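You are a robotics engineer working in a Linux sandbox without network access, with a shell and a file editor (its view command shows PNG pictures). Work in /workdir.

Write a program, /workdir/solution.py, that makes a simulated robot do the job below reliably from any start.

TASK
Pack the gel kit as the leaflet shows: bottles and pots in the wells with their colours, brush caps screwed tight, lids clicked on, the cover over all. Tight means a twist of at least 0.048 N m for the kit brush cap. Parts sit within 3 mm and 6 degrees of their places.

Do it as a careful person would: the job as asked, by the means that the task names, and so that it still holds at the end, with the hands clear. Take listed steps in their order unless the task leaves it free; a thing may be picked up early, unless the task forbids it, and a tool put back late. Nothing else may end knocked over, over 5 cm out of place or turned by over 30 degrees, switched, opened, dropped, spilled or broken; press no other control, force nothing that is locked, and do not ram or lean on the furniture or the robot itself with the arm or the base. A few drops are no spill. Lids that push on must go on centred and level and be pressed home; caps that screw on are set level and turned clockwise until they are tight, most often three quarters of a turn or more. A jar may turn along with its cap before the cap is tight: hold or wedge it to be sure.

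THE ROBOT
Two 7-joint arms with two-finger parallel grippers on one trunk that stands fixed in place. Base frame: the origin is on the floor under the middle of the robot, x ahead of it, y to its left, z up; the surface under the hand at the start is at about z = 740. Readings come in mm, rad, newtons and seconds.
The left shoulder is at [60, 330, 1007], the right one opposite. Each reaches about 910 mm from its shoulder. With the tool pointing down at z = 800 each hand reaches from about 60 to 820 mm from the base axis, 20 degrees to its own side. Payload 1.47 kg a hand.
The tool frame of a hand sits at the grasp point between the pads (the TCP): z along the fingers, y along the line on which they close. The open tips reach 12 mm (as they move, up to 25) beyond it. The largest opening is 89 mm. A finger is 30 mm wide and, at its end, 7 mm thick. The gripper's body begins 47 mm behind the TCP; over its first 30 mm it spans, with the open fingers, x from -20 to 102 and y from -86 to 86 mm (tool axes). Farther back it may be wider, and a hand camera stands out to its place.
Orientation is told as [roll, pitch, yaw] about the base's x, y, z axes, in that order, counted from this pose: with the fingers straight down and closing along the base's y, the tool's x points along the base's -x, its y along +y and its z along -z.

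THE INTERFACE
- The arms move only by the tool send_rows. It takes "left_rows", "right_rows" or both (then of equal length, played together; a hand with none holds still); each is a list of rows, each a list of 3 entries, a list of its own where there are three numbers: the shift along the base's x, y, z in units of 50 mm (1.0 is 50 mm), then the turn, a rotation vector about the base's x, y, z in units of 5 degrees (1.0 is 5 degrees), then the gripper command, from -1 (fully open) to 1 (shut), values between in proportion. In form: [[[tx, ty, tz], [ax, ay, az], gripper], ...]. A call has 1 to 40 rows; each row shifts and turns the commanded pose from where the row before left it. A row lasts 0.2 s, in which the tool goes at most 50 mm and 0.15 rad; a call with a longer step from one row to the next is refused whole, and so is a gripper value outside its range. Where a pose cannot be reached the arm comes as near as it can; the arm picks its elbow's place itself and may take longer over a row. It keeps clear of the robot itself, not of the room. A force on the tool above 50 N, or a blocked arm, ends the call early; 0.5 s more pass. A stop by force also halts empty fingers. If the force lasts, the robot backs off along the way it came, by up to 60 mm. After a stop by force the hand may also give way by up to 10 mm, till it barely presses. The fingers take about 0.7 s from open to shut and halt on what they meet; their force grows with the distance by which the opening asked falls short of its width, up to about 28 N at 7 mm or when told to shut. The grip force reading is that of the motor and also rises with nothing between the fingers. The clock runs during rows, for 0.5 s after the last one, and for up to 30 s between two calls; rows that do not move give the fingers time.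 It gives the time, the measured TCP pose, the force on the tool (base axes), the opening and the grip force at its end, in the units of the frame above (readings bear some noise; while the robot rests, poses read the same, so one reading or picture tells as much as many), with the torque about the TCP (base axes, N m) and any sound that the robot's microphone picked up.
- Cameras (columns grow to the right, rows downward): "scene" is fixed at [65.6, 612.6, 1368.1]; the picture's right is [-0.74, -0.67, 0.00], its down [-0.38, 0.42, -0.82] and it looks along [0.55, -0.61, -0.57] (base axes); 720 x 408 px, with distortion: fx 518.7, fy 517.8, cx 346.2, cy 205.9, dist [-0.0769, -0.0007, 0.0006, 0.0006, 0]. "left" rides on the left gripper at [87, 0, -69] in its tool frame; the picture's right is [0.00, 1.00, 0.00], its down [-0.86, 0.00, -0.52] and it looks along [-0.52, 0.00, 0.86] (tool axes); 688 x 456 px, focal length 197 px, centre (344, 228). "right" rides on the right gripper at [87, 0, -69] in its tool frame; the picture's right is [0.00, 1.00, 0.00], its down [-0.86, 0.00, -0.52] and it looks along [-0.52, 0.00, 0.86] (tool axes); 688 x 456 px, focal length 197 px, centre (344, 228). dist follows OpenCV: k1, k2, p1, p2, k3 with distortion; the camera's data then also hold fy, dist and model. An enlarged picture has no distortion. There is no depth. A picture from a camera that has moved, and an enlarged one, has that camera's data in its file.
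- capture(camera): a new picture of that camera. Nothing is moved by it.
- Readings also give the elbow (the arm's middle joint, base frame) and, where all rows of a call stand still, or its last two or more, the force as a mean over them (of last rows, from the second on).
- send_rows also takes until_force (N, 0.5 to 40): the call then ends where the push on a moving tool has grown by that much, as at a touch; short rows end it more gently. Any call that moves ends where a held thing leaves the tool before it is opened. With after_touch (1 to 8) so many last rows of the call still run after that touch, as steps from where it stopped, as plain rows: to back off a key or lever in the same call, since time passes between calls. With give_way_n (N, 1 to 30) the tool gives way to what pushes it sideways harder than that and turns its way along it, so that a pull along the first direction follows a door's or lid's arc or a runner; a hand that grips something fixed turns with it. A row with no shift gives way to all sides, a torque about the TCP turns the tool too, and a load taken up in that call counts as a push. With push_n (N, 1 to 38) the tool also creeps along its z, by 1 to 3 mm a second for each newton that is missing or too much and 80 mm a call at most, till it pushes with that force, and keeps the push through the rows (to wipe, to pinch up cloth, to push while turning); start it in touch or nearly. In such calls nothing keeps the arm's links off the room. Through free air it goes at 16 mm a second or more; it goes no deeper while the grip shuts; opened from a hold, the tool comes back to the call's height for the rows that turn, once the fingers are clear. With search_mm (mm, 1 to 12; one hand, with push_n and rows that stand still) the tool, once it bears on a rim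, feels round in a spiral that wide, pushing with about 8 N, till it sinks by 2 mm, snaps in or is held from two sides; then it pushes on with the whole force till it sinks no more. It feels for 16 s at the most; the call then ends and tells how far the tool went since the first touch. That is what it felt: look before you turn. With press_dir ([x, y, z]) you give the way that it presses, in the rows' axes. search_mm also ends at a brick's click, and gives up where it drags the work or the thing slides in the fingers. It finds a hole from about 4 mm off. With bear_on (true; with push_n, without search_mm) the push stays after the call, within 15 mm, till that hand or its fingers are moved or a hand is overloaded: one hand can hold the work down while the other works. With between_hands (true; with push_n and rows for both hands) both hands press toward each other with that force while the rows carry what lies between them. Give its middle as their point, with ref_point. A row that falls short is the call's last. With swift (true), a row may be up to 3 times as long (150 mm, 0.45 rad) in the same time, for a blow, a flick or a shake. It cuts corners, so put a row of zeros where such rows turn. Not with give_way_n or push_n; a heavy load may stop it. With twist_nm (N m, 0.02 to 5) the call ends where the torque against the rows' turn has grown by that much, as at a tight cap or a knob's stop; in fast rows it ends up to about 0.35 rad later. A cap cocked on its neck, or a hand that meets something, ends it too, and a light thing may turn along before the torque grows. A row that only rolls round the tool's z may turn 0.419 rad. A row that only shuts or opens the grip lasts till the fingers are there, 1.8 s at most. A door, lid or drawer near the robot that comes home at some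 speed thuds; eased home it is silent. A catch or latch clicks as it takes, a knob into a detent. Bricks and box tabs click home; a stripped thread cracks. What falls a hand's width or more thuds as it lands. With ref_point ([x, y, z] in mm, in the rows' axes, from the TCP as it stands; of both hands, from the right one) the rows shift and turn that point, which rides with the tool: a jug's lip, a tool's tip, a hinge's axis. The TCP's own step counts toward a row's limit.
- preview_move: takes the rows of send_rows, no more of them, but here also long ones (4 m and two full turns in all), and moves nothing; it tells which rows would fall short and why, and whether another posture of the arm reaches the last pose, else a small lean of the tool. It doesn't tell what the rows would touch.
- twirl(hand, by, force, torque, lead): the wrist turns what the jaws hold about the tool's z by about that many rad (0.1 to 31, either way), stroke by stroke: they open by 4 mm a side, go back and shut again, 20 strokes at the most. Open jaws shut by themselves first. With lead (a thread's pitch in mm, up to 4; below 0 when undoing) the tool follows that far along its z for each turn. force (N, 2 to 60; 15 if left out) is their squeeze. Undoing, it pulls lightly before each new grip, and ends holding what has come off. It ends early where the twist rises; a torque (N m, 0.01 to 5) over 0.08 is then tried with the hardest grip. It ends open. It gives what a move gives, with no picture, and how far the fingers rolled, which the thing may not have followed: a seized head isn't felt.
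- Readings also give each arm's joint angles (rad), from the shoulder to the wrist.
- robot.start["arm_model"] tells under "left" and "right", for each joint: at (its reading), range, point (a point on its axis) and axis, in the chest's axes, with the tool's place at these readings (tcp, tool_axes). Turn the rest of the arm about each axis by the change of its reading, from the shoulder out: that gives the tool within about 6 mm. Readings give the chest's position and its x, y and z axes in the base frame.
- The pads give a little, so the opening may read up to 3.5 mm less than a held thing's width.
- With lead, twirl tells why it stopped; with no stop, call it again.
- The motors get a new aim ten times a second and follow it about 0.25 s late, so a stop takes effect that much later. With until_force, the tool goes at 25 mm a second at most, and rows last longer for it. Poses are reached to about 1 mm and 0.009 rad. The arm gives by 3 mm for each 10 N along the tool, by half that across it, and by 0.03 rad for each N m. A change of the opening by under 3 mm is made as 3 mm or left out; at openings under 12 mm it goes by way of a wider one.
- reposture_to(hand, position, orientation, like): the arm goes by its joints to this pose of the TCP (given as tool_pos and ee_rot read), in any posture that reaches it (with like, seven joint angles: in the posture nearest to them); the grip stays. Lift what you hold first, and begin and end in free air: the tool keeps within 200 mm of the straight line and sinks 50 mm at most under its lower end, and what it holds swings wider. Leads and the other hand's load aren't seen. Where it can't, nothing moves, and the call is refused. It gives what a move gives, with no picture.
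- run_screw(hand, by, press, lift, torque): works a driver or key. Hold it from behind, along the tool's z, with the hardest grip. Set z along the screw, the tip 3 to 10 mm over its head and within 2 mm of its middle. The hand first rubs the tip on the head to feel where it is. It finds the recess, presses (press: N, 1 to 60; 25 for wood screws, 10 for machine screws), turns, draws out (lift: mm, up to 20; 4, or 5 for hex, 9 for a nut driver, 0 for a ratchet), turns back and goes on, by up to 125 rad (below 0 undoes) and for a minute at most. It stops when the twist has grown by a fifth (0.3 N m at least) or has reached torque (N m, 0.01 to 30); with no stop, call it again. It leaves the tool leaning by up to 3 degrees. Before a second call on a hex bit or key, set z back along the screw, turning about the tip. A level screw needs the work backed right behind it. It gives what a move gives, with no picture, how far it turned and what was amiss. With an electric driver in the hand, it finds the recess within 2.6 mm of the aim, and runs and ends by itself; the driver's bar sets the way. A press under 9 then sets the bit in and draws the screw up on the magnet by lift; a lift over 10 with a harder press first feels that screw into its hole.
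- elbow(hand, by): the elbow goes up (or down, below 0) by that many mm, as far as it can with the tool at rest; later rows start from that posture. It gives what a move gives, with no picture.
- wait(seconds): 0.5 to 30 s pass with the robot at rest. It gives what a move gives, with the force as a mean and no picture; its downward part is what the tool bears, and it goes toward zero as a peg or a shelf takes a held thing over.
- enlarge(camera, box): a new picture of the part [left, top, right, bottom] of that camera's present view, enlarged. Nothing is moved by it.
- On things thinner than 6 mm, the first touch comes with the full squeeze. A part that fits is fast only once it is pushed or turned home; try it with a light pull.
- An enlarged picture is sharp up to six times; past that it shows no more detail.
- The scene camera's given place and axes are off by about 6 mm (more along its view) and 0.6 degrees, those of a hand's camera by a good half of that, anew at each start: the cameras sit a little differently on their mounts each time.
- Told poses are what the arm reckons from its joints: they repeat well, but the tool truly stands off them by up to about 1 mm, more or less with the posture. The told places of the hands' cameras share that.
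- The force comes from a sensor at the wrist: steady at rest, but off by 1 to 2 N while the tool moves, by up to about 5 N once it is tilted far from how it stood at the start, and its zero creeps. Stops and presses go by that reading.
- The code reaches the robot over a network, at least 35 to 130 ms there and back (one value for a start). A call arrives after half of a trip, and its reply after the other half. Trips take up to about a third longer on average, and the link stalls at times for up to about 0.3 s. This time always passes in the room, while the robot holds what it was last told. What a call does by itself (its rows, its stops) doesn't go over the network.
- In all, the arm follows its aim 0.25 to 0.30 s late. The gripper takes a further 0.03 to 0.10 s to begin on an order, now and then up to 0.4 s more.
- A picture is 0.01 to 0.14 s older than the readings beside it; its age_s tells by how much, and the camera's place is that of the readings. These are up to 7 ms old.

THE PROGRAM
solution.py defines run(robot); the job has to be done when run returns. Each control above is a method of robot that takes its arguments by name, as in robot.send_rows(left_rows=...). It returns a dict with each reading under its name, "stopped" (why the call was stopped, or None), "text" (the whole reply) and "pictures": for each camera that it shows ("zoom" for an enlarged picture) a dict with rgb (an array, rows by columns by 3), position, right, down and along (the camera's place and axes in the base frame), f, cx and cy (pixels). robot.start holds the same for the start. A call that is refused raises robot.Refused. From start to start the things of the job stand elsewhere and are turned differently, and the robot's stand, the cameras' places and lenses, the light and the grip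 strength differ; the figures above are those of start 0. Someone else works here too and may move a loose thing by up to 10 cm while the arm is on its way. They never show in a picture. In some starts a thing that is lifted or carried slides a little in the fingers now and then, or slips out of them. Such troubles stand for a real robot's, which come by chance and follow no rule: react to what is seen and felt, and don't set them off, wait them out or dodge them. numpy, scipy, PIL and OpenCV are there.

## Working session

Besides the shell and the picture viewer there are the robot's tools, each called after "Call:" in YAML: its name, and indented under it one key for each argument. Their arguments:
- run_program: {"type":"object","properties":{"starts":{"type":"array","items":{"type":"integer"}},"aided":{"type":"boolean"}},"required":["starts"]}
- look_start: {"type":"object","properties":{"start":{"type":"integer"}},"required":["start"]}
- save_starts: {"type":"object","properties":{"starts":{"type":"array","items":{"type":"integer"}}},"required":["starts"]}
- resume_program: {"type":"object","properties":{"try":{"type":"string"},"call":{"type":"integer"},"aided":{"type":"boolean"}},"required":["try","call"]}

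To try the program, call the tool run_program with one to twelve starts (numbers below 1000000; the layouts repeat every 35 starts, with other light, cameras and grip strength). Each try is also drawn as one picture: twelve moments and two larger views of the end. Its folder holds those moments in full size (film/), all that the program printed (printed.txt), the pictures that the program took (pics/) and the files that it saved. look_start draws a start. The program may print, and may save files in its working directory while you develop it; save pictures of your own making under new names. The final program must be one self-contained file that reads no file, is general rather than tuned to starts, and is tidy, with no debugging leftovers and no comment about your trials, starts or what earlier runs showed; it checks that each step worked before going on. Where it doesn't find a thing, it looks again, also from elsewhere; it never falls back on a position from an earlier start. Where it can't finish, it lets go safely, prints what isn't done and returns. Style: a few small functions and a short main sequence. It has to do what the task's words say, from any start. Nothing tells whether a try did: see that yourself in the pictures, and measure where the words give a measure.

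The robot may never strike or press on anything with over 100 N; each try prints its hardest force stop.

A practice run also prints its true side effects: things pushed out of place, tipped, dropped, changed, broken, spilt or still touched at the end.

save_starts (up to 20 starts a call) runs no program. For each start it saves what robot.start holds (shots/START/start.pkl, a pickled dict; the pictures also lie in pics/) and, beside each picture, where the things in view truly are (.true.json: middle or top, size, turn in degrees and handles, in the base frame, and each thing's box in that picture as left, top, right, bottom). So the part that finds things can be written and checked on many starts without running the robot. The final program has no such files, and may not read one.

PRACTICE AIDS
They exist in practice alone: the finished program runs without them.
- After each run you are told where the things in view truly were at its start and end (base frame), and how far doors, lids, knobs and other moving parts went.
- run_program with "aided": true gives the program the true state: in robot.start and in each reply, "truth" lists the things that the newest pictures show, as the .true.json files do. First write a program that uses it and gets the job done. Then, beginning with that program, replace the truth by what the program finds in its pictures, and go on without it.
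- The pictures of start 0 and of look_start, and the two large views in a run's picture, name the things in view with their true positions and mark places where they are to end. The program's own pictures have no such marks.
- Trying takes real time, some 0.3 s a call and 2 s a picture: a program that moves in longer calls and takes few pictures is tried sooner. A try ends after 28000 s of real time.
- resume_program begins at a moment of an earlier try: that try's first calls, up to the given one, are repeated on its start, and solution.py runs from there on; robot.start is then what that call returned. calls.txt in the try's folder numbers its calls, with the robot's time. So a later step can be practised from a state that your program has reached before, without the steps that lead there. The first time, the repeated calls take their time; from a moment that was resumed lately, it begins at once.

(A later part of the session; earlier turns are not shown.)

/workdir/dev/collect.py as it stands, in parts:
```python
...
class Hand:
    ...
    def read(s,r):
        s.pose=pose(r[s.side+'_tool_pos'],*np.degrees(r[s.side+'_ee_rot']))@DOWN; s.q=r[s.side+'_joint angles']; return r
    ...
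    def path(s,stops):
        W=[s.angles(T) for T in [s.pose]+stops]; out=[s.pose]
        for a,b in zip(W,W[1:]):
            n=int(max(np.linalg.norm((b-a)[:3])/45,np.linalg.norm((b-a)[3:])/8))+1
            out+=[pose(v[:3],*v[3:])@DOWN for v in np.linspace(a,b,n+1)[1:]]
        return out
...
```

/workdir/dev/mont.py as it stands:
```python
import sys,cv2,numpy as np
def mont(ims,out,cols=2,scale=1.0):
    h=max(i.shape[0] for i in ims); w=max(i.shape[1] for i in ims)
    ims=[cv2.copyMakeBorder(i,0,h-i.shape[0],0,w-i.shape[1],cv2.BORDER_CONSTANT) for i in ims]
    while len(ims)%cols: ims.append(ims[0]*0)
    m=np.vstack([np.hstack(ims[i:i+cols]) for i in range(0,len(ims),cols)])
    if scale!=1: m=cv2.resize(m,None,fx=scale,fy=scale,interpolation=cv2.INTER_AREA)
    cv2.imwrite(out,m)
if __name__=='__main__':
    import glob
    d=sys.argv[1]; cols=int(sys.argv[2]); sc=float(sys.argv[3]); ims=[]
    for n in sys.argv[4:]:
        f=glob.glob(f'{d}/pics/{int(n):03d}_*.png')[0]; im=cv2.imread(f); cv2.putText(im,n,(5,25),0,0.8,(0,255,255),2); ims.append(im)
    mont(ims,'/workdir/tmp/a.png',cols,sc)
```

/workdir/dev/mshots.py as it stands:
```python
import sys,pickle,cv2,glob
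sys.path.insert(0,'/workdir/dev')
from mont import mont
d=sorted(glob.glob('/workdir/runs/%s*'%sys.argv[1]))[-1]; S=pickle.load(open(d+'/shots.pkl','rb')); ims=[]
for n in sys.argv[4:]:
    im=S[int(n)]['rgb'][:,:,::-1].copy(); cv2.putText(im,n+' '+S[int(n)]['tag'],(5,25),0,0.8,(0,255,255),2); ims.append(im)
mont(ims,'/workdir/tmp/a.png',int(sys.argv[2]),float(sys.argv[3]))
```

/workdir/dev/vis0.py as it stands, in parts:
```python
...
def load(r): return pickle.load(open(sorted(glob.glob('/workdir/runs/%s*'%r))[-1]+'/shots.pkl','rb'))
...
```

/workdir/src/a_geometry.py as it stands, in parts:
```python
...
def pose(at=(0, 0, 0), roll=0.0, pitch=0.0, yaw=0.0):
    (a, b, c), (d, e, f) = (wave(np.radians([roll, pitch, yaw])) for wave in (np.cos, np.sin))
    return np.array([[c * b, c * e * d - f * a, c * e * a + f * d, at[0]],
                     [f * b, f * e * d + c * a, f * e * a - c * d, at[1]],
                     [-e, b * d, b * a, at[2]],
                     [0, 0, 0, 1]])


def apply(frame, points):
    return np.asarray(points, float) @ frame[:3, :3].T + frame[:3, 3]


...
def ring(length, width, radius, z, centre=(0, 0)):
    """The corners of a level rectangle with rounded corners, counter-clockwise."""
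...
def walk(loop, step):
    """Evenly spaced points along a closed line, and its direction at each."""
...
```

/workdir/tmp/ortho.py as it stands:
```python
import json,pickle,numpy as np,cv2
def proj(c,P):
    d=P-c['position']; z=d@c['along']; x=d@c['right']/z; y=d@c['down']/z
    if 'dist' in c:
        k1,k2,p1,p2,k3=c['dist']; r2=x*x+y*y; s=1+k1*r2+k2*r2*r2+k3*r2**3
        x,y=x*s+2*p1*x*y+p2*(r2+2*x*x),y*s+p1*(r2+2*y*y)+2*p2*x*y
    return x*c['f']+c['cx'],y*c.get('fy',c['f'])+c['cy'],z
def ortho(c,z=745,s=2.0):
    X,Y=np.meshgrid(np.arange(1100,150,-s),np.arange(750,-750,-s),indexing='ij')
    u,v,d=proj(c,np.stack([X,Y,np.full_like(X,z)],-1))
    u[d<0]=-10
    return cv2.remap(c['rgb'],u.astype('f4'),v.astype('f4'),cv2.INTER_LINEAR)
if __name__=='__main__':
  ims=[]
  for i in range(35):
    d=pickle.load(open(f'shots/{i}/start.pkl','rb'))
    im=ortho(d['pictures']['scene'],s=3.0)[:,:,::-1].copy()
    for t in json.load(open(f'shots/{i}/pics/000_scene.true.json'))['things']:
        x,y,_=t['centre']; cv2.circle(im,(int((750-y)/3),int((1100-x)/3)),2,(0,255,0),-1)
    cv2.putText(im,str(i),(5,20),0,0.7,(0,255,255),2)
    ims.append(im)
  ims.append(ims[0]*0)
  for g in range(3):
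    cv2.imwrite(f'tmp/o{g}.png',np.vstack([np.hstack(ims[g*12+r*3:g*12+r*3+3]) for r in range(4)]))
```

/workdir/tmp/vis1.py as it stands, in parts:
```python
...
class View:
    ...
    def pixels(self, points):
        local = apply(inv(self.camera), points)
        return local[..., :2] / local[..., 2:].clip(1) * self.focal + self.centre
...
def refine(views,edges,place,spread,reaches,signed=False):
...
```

View /workdir/tmp/a.png

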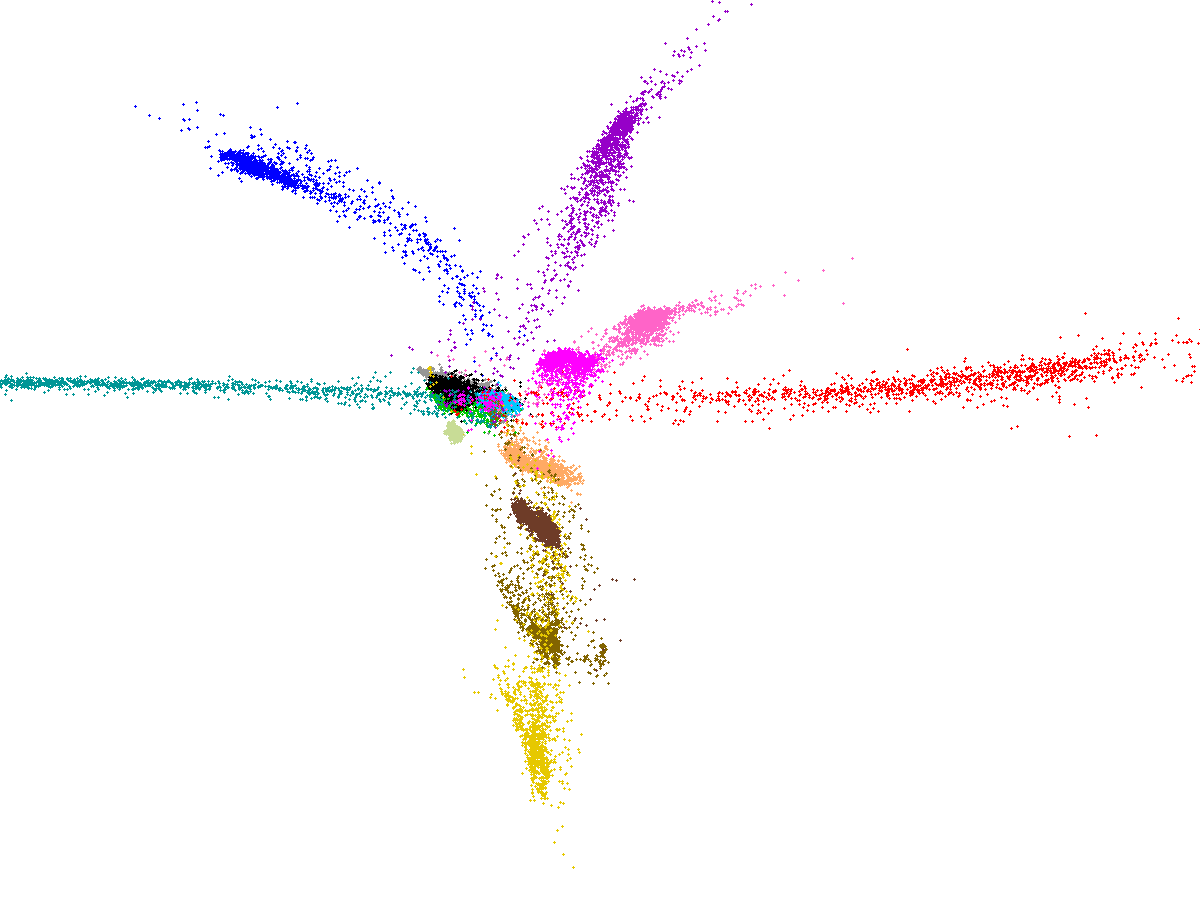

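```bash
cd /workdir; cat > tmp/l1.py <<'E'
exec(open('tmp/vis1.py').read().split("if __name__")[0])
import sys; sys.path.insert(0,'dev')
from mont import mont
CAL=pickle.load(open('tmp/cal1.pkl','rb')); ims=[]
for d in sorted(glob.glob('runs/009*')+glob.glob('runs/010*')):
    n=d.split('start')[1]; st=pickle.load(open(f'shots/{n}/start.pkl','rb')); S=pickle.load(open(d+'/shots.pkl','rb'))
    V=[View(st['pictures'][c],CAL[d,c][0]) for c in('left','right')]+[View(c,CAL[d,c['cam']][0]) for c in S if c['tag']=='wide']
    TR=CAL[d,'right'][1]; P,W=walk(ring(300,400,0,0,(150,0)),10)
    def place(v,x): return TR@pose([190+x[0],x[1],0],yaw=x[2])@pose(pitch=-65-x[3])@np.diag([1+x[4]/300,1+x[5]/400,1,1])
    x,sup,med=refine(V,lambda v,T:(P,W),place,[30,30,8,8,30,30],(30,24,18,14,10,7,5,3,2,2))
    print(n,x,round(sup,2))
    if len(ims)<6:
        im=V[0].rgb[:,:,::-1].copy()
        for u in V[0].pixels(apply(place(0,x),P)): cv2.circle(im,tuple(u.astype(int)),1,(0,255,0),-1)
        ims.append(im)
mont(ims,'tmp/a.png',3,.7)
E
python tmp/l1.py
```

```text
10 [ 36.89  24.75  -1.03  18.98 -23.84   7.95] 0.36
17 [ 17.32  -6.29   2.13  -3.1  -31.4   22.31] 0.59
31 [ 17.06 -16.78   3.91   8.19   0.    -8.35] 0.24
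8 [ 17.03 -25.43   3.06   0.01   0.    -5.35] 0.28
12 [ 37.51   0.21   4.56   7.9  -90.66   2.61] 0.47
13 [44.31 24.82 -3.22  0.    0.   21.62] 0.31
16 [ 57.2   -1.61  -0.19   6.97 -25.66  -1.77] 0.41
20 [ 39.57 -36.01   8.46  20.59 -67.52  -5.22] 0.26
23 [ 33.31 -18.48  -0.1    8.25  -0.    -3.64] 0.22
28 [ 18.9   24.02 -11.93  14.19 -35.72  46.02] 0.24
3 [ 37.49 -10.73   2.92  -8.29 -96.63  25.97] 0.26
33 [  8.71   0.28   5.84  -0.52 -10.2   -1.26] 0.31
4 [ 45.1  -32.89   0.28  50.33 -54.94 -98.73] 0.34
6 [  5.71  20.73  -3.47   3.3  -75.09  -9.16] 0.31
7 [  19.6     5.67    3.57    4.55 -105.34   -7.33] 0.43
9 [ 38.74   3.14   3.48   8.73  -0.   -81.52] 0.24
```

View /workdir/tmp/a.png

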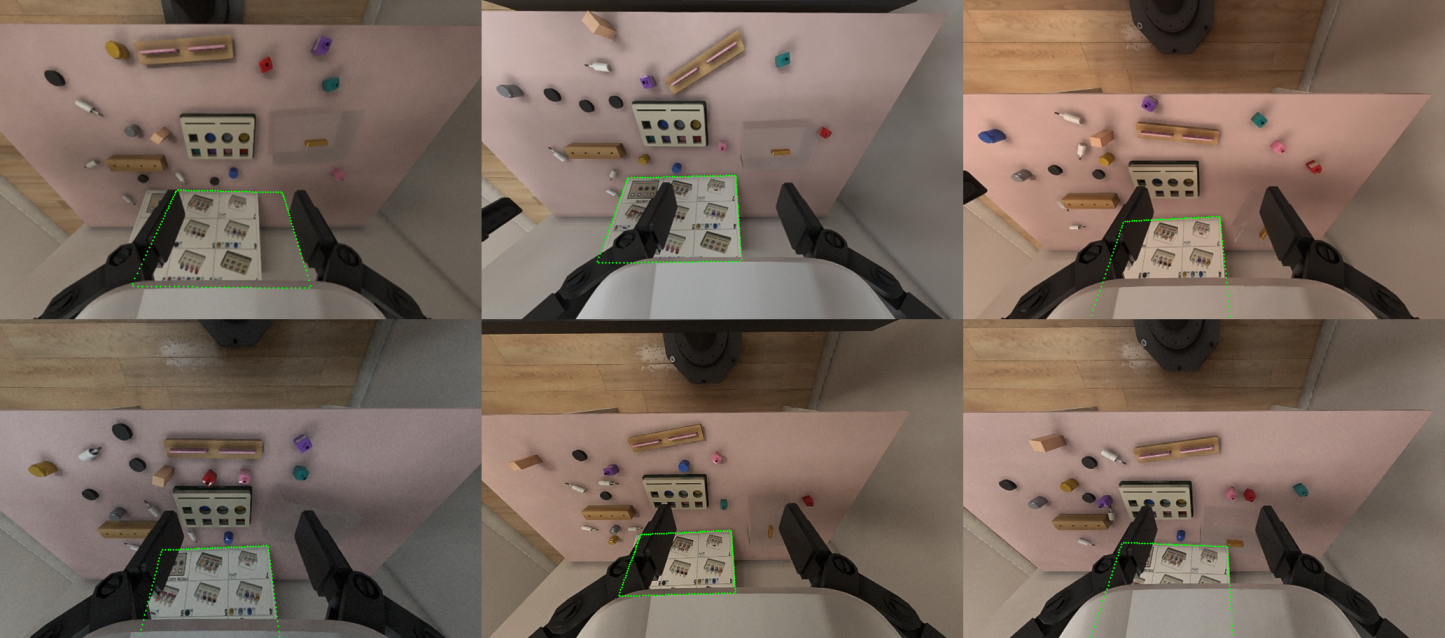

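```bash
cd /workdir; python - <<'E'
import pickle,glob
for r in('003','004','005'):
    try: print(r,[(i,c['tag'],c['cam'][0]) for i,c in enumerate(pickle.load(open(glob.glob('runs/%s*'%r)[0]+'/shots.pkl','rb')))])
    except Exception as e: print(r,e)
import sys; sys.path.insert(0,'dev')
from mont import mont
import cv2
ims=[cv2.resize(cv2.imread(f'shots/{i}/pics/000_scene.png'),(720,408)) for i in (0,3,6,10,17,31)]
mont(ims,'tmp/a.png',2,1.0)
E
```

```text
003 [Errno 2] No such file or directory: 'runs/003_start0/shots.pkl'
004 [Errno 2] No such file or directory: 'runs/004_start0/shots.pkl'
005 [(0, 'tray', 'l'), (1, 'tray', 'l'), (2, 'tray', 'l'), (3, 'tray', 'l'), (4, 'tray', 'l'), (5, 'tray', 'l'), (6, 'tray', 'r'), (7, 'tray', 'r'), (8, 'tray', 'r'), (9, 'tray', 'r'), (10, 'rest', 'r'), (11, 'rest', 'r'), (12, 'rest', 'r'), (13, 'cap', 'r'), (14, 'cap', 'r'), (15, 'pot', 'r'), (16, 'lid', 'r'), (17, 'rack', 'r'), (18, 'rack', 'r'), (19, 'block', 'r'), (20, 'bottles', 'l'), (21, 'bottle', 'l'), (22, 'cover', 'l'), (23, 'knob', 'l'), (24, 'knob', 'l'), (25, 'cover', 'l'), (26, 'fing', 'l')]
```

View /workdir/tmp/a.png

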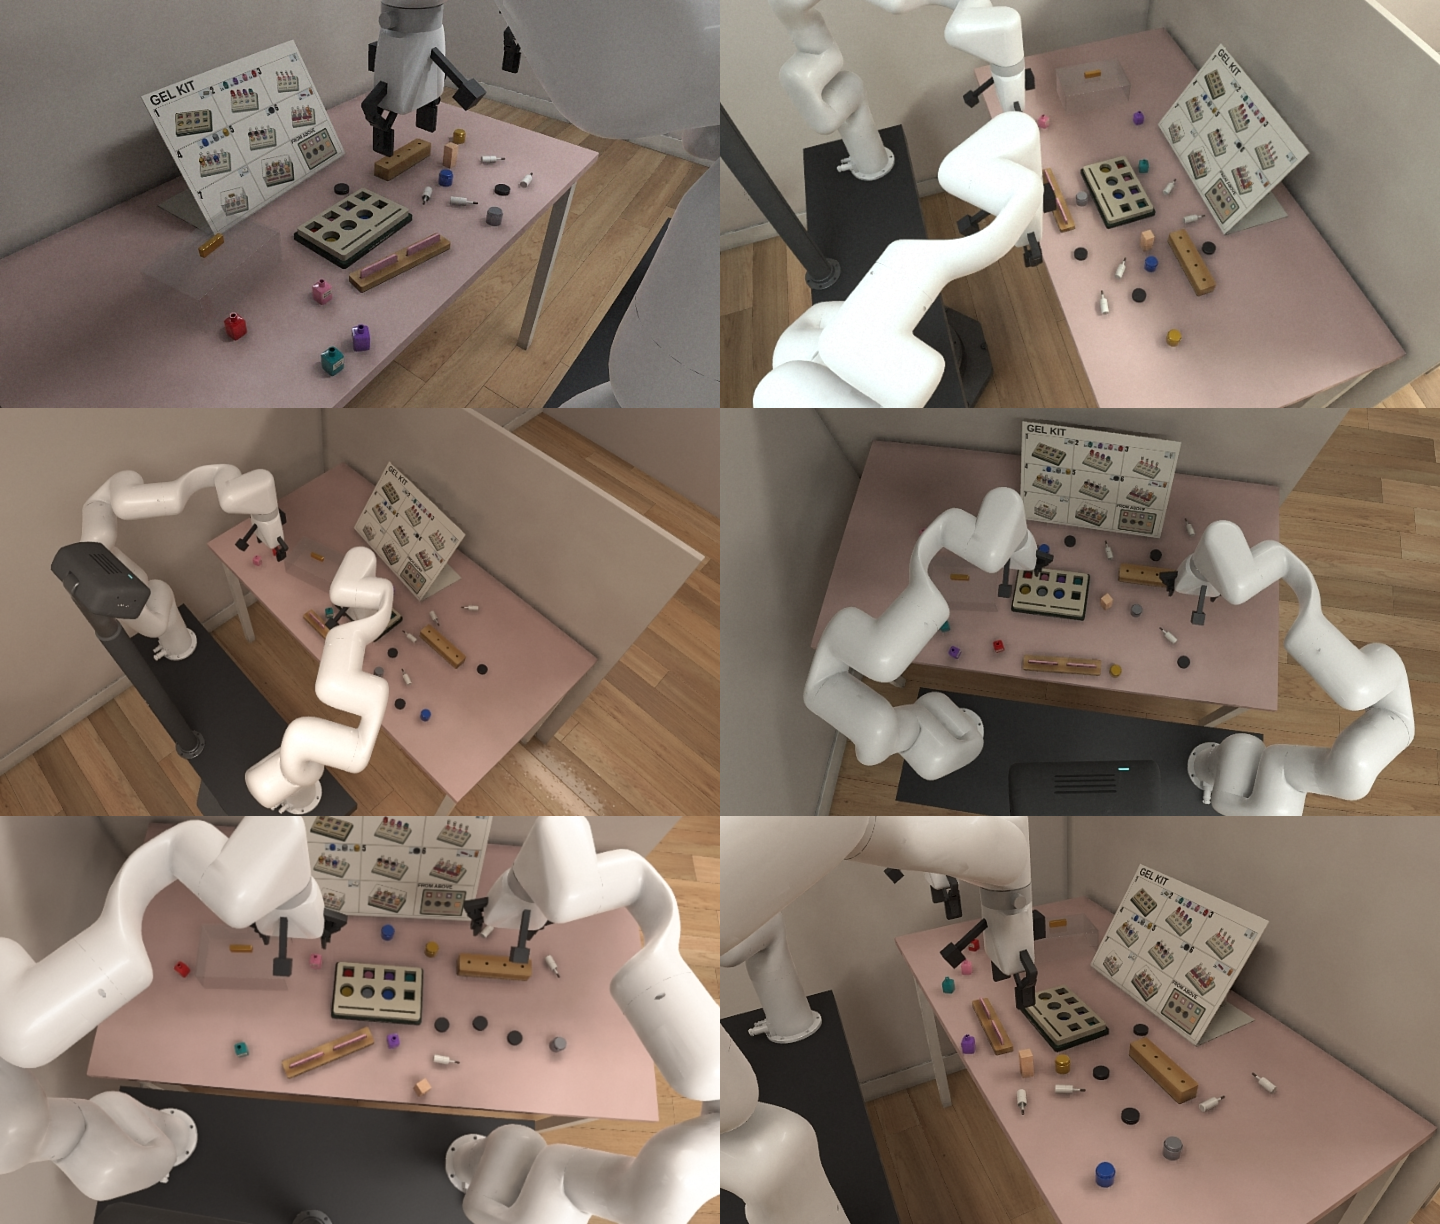

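```bash
cd /workdir; cat > tmp/l2.py <<'E'
exec(open('tmp/vis1.py').read().split("if __name__")[0])
import sys; sys.path.insert(0,'tmp')
from ortho import proj
from scipy.optimize import least_squares
for n,off,C in ((0,(0,0),[(141,96),(295,40),(346,154),(215,235)]),(3,(720,0),[(1221,44),(1308,153),(1221,234),(1158,125)]),(10,(720,408),[(1021,420),(1181,443),(1162,538),(1022,520)]),(31,(720,816),[(1140,864),(1268,920),(1198,1043),(1090,966)])):
    c=pickle.load(open(f'shots/{n}/start.pkl','rb'))['pictures']['scene']; H,W=c['rgb'].shape[:2]
    U=(np.array(C)-off)*[W/720,H/408]
    def r(x):
        P=apply(pose([x[0],x[1],742],yaw=x[2])@pose(pitch=-x[3]),[[x[4],x[5]/2,0],[x[4],-x[5]/2,0],[0,-x[5]/2,0],[0,x[5]/2,0]])
        return (np.stack(proj(c,P)[:2],1)-U).ravel()
    s=least_squares(r,[850,0,0,70,280,400]); print(n,s.x,abs(s.fun).max())
E
python tmp/l2.py; python dev/mshots.py 005 3 0.72 17 18 19 20 21 22 23 24 25
```

```text
0 [808.21 -20.13   3.89  58.58 298.4  420.1 ] 0.42596945421416876
3 [909.6   -4.4   -2.14  59.76 301.91 419.22] 0.5578767024888975
10 [702.81  54.17  -0.89  64.16 314.9  422.11] 1.7449103734846858
31 [825.56  14.13   4.89  60.04 295.58 401.63] 0.4122916538159416
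```

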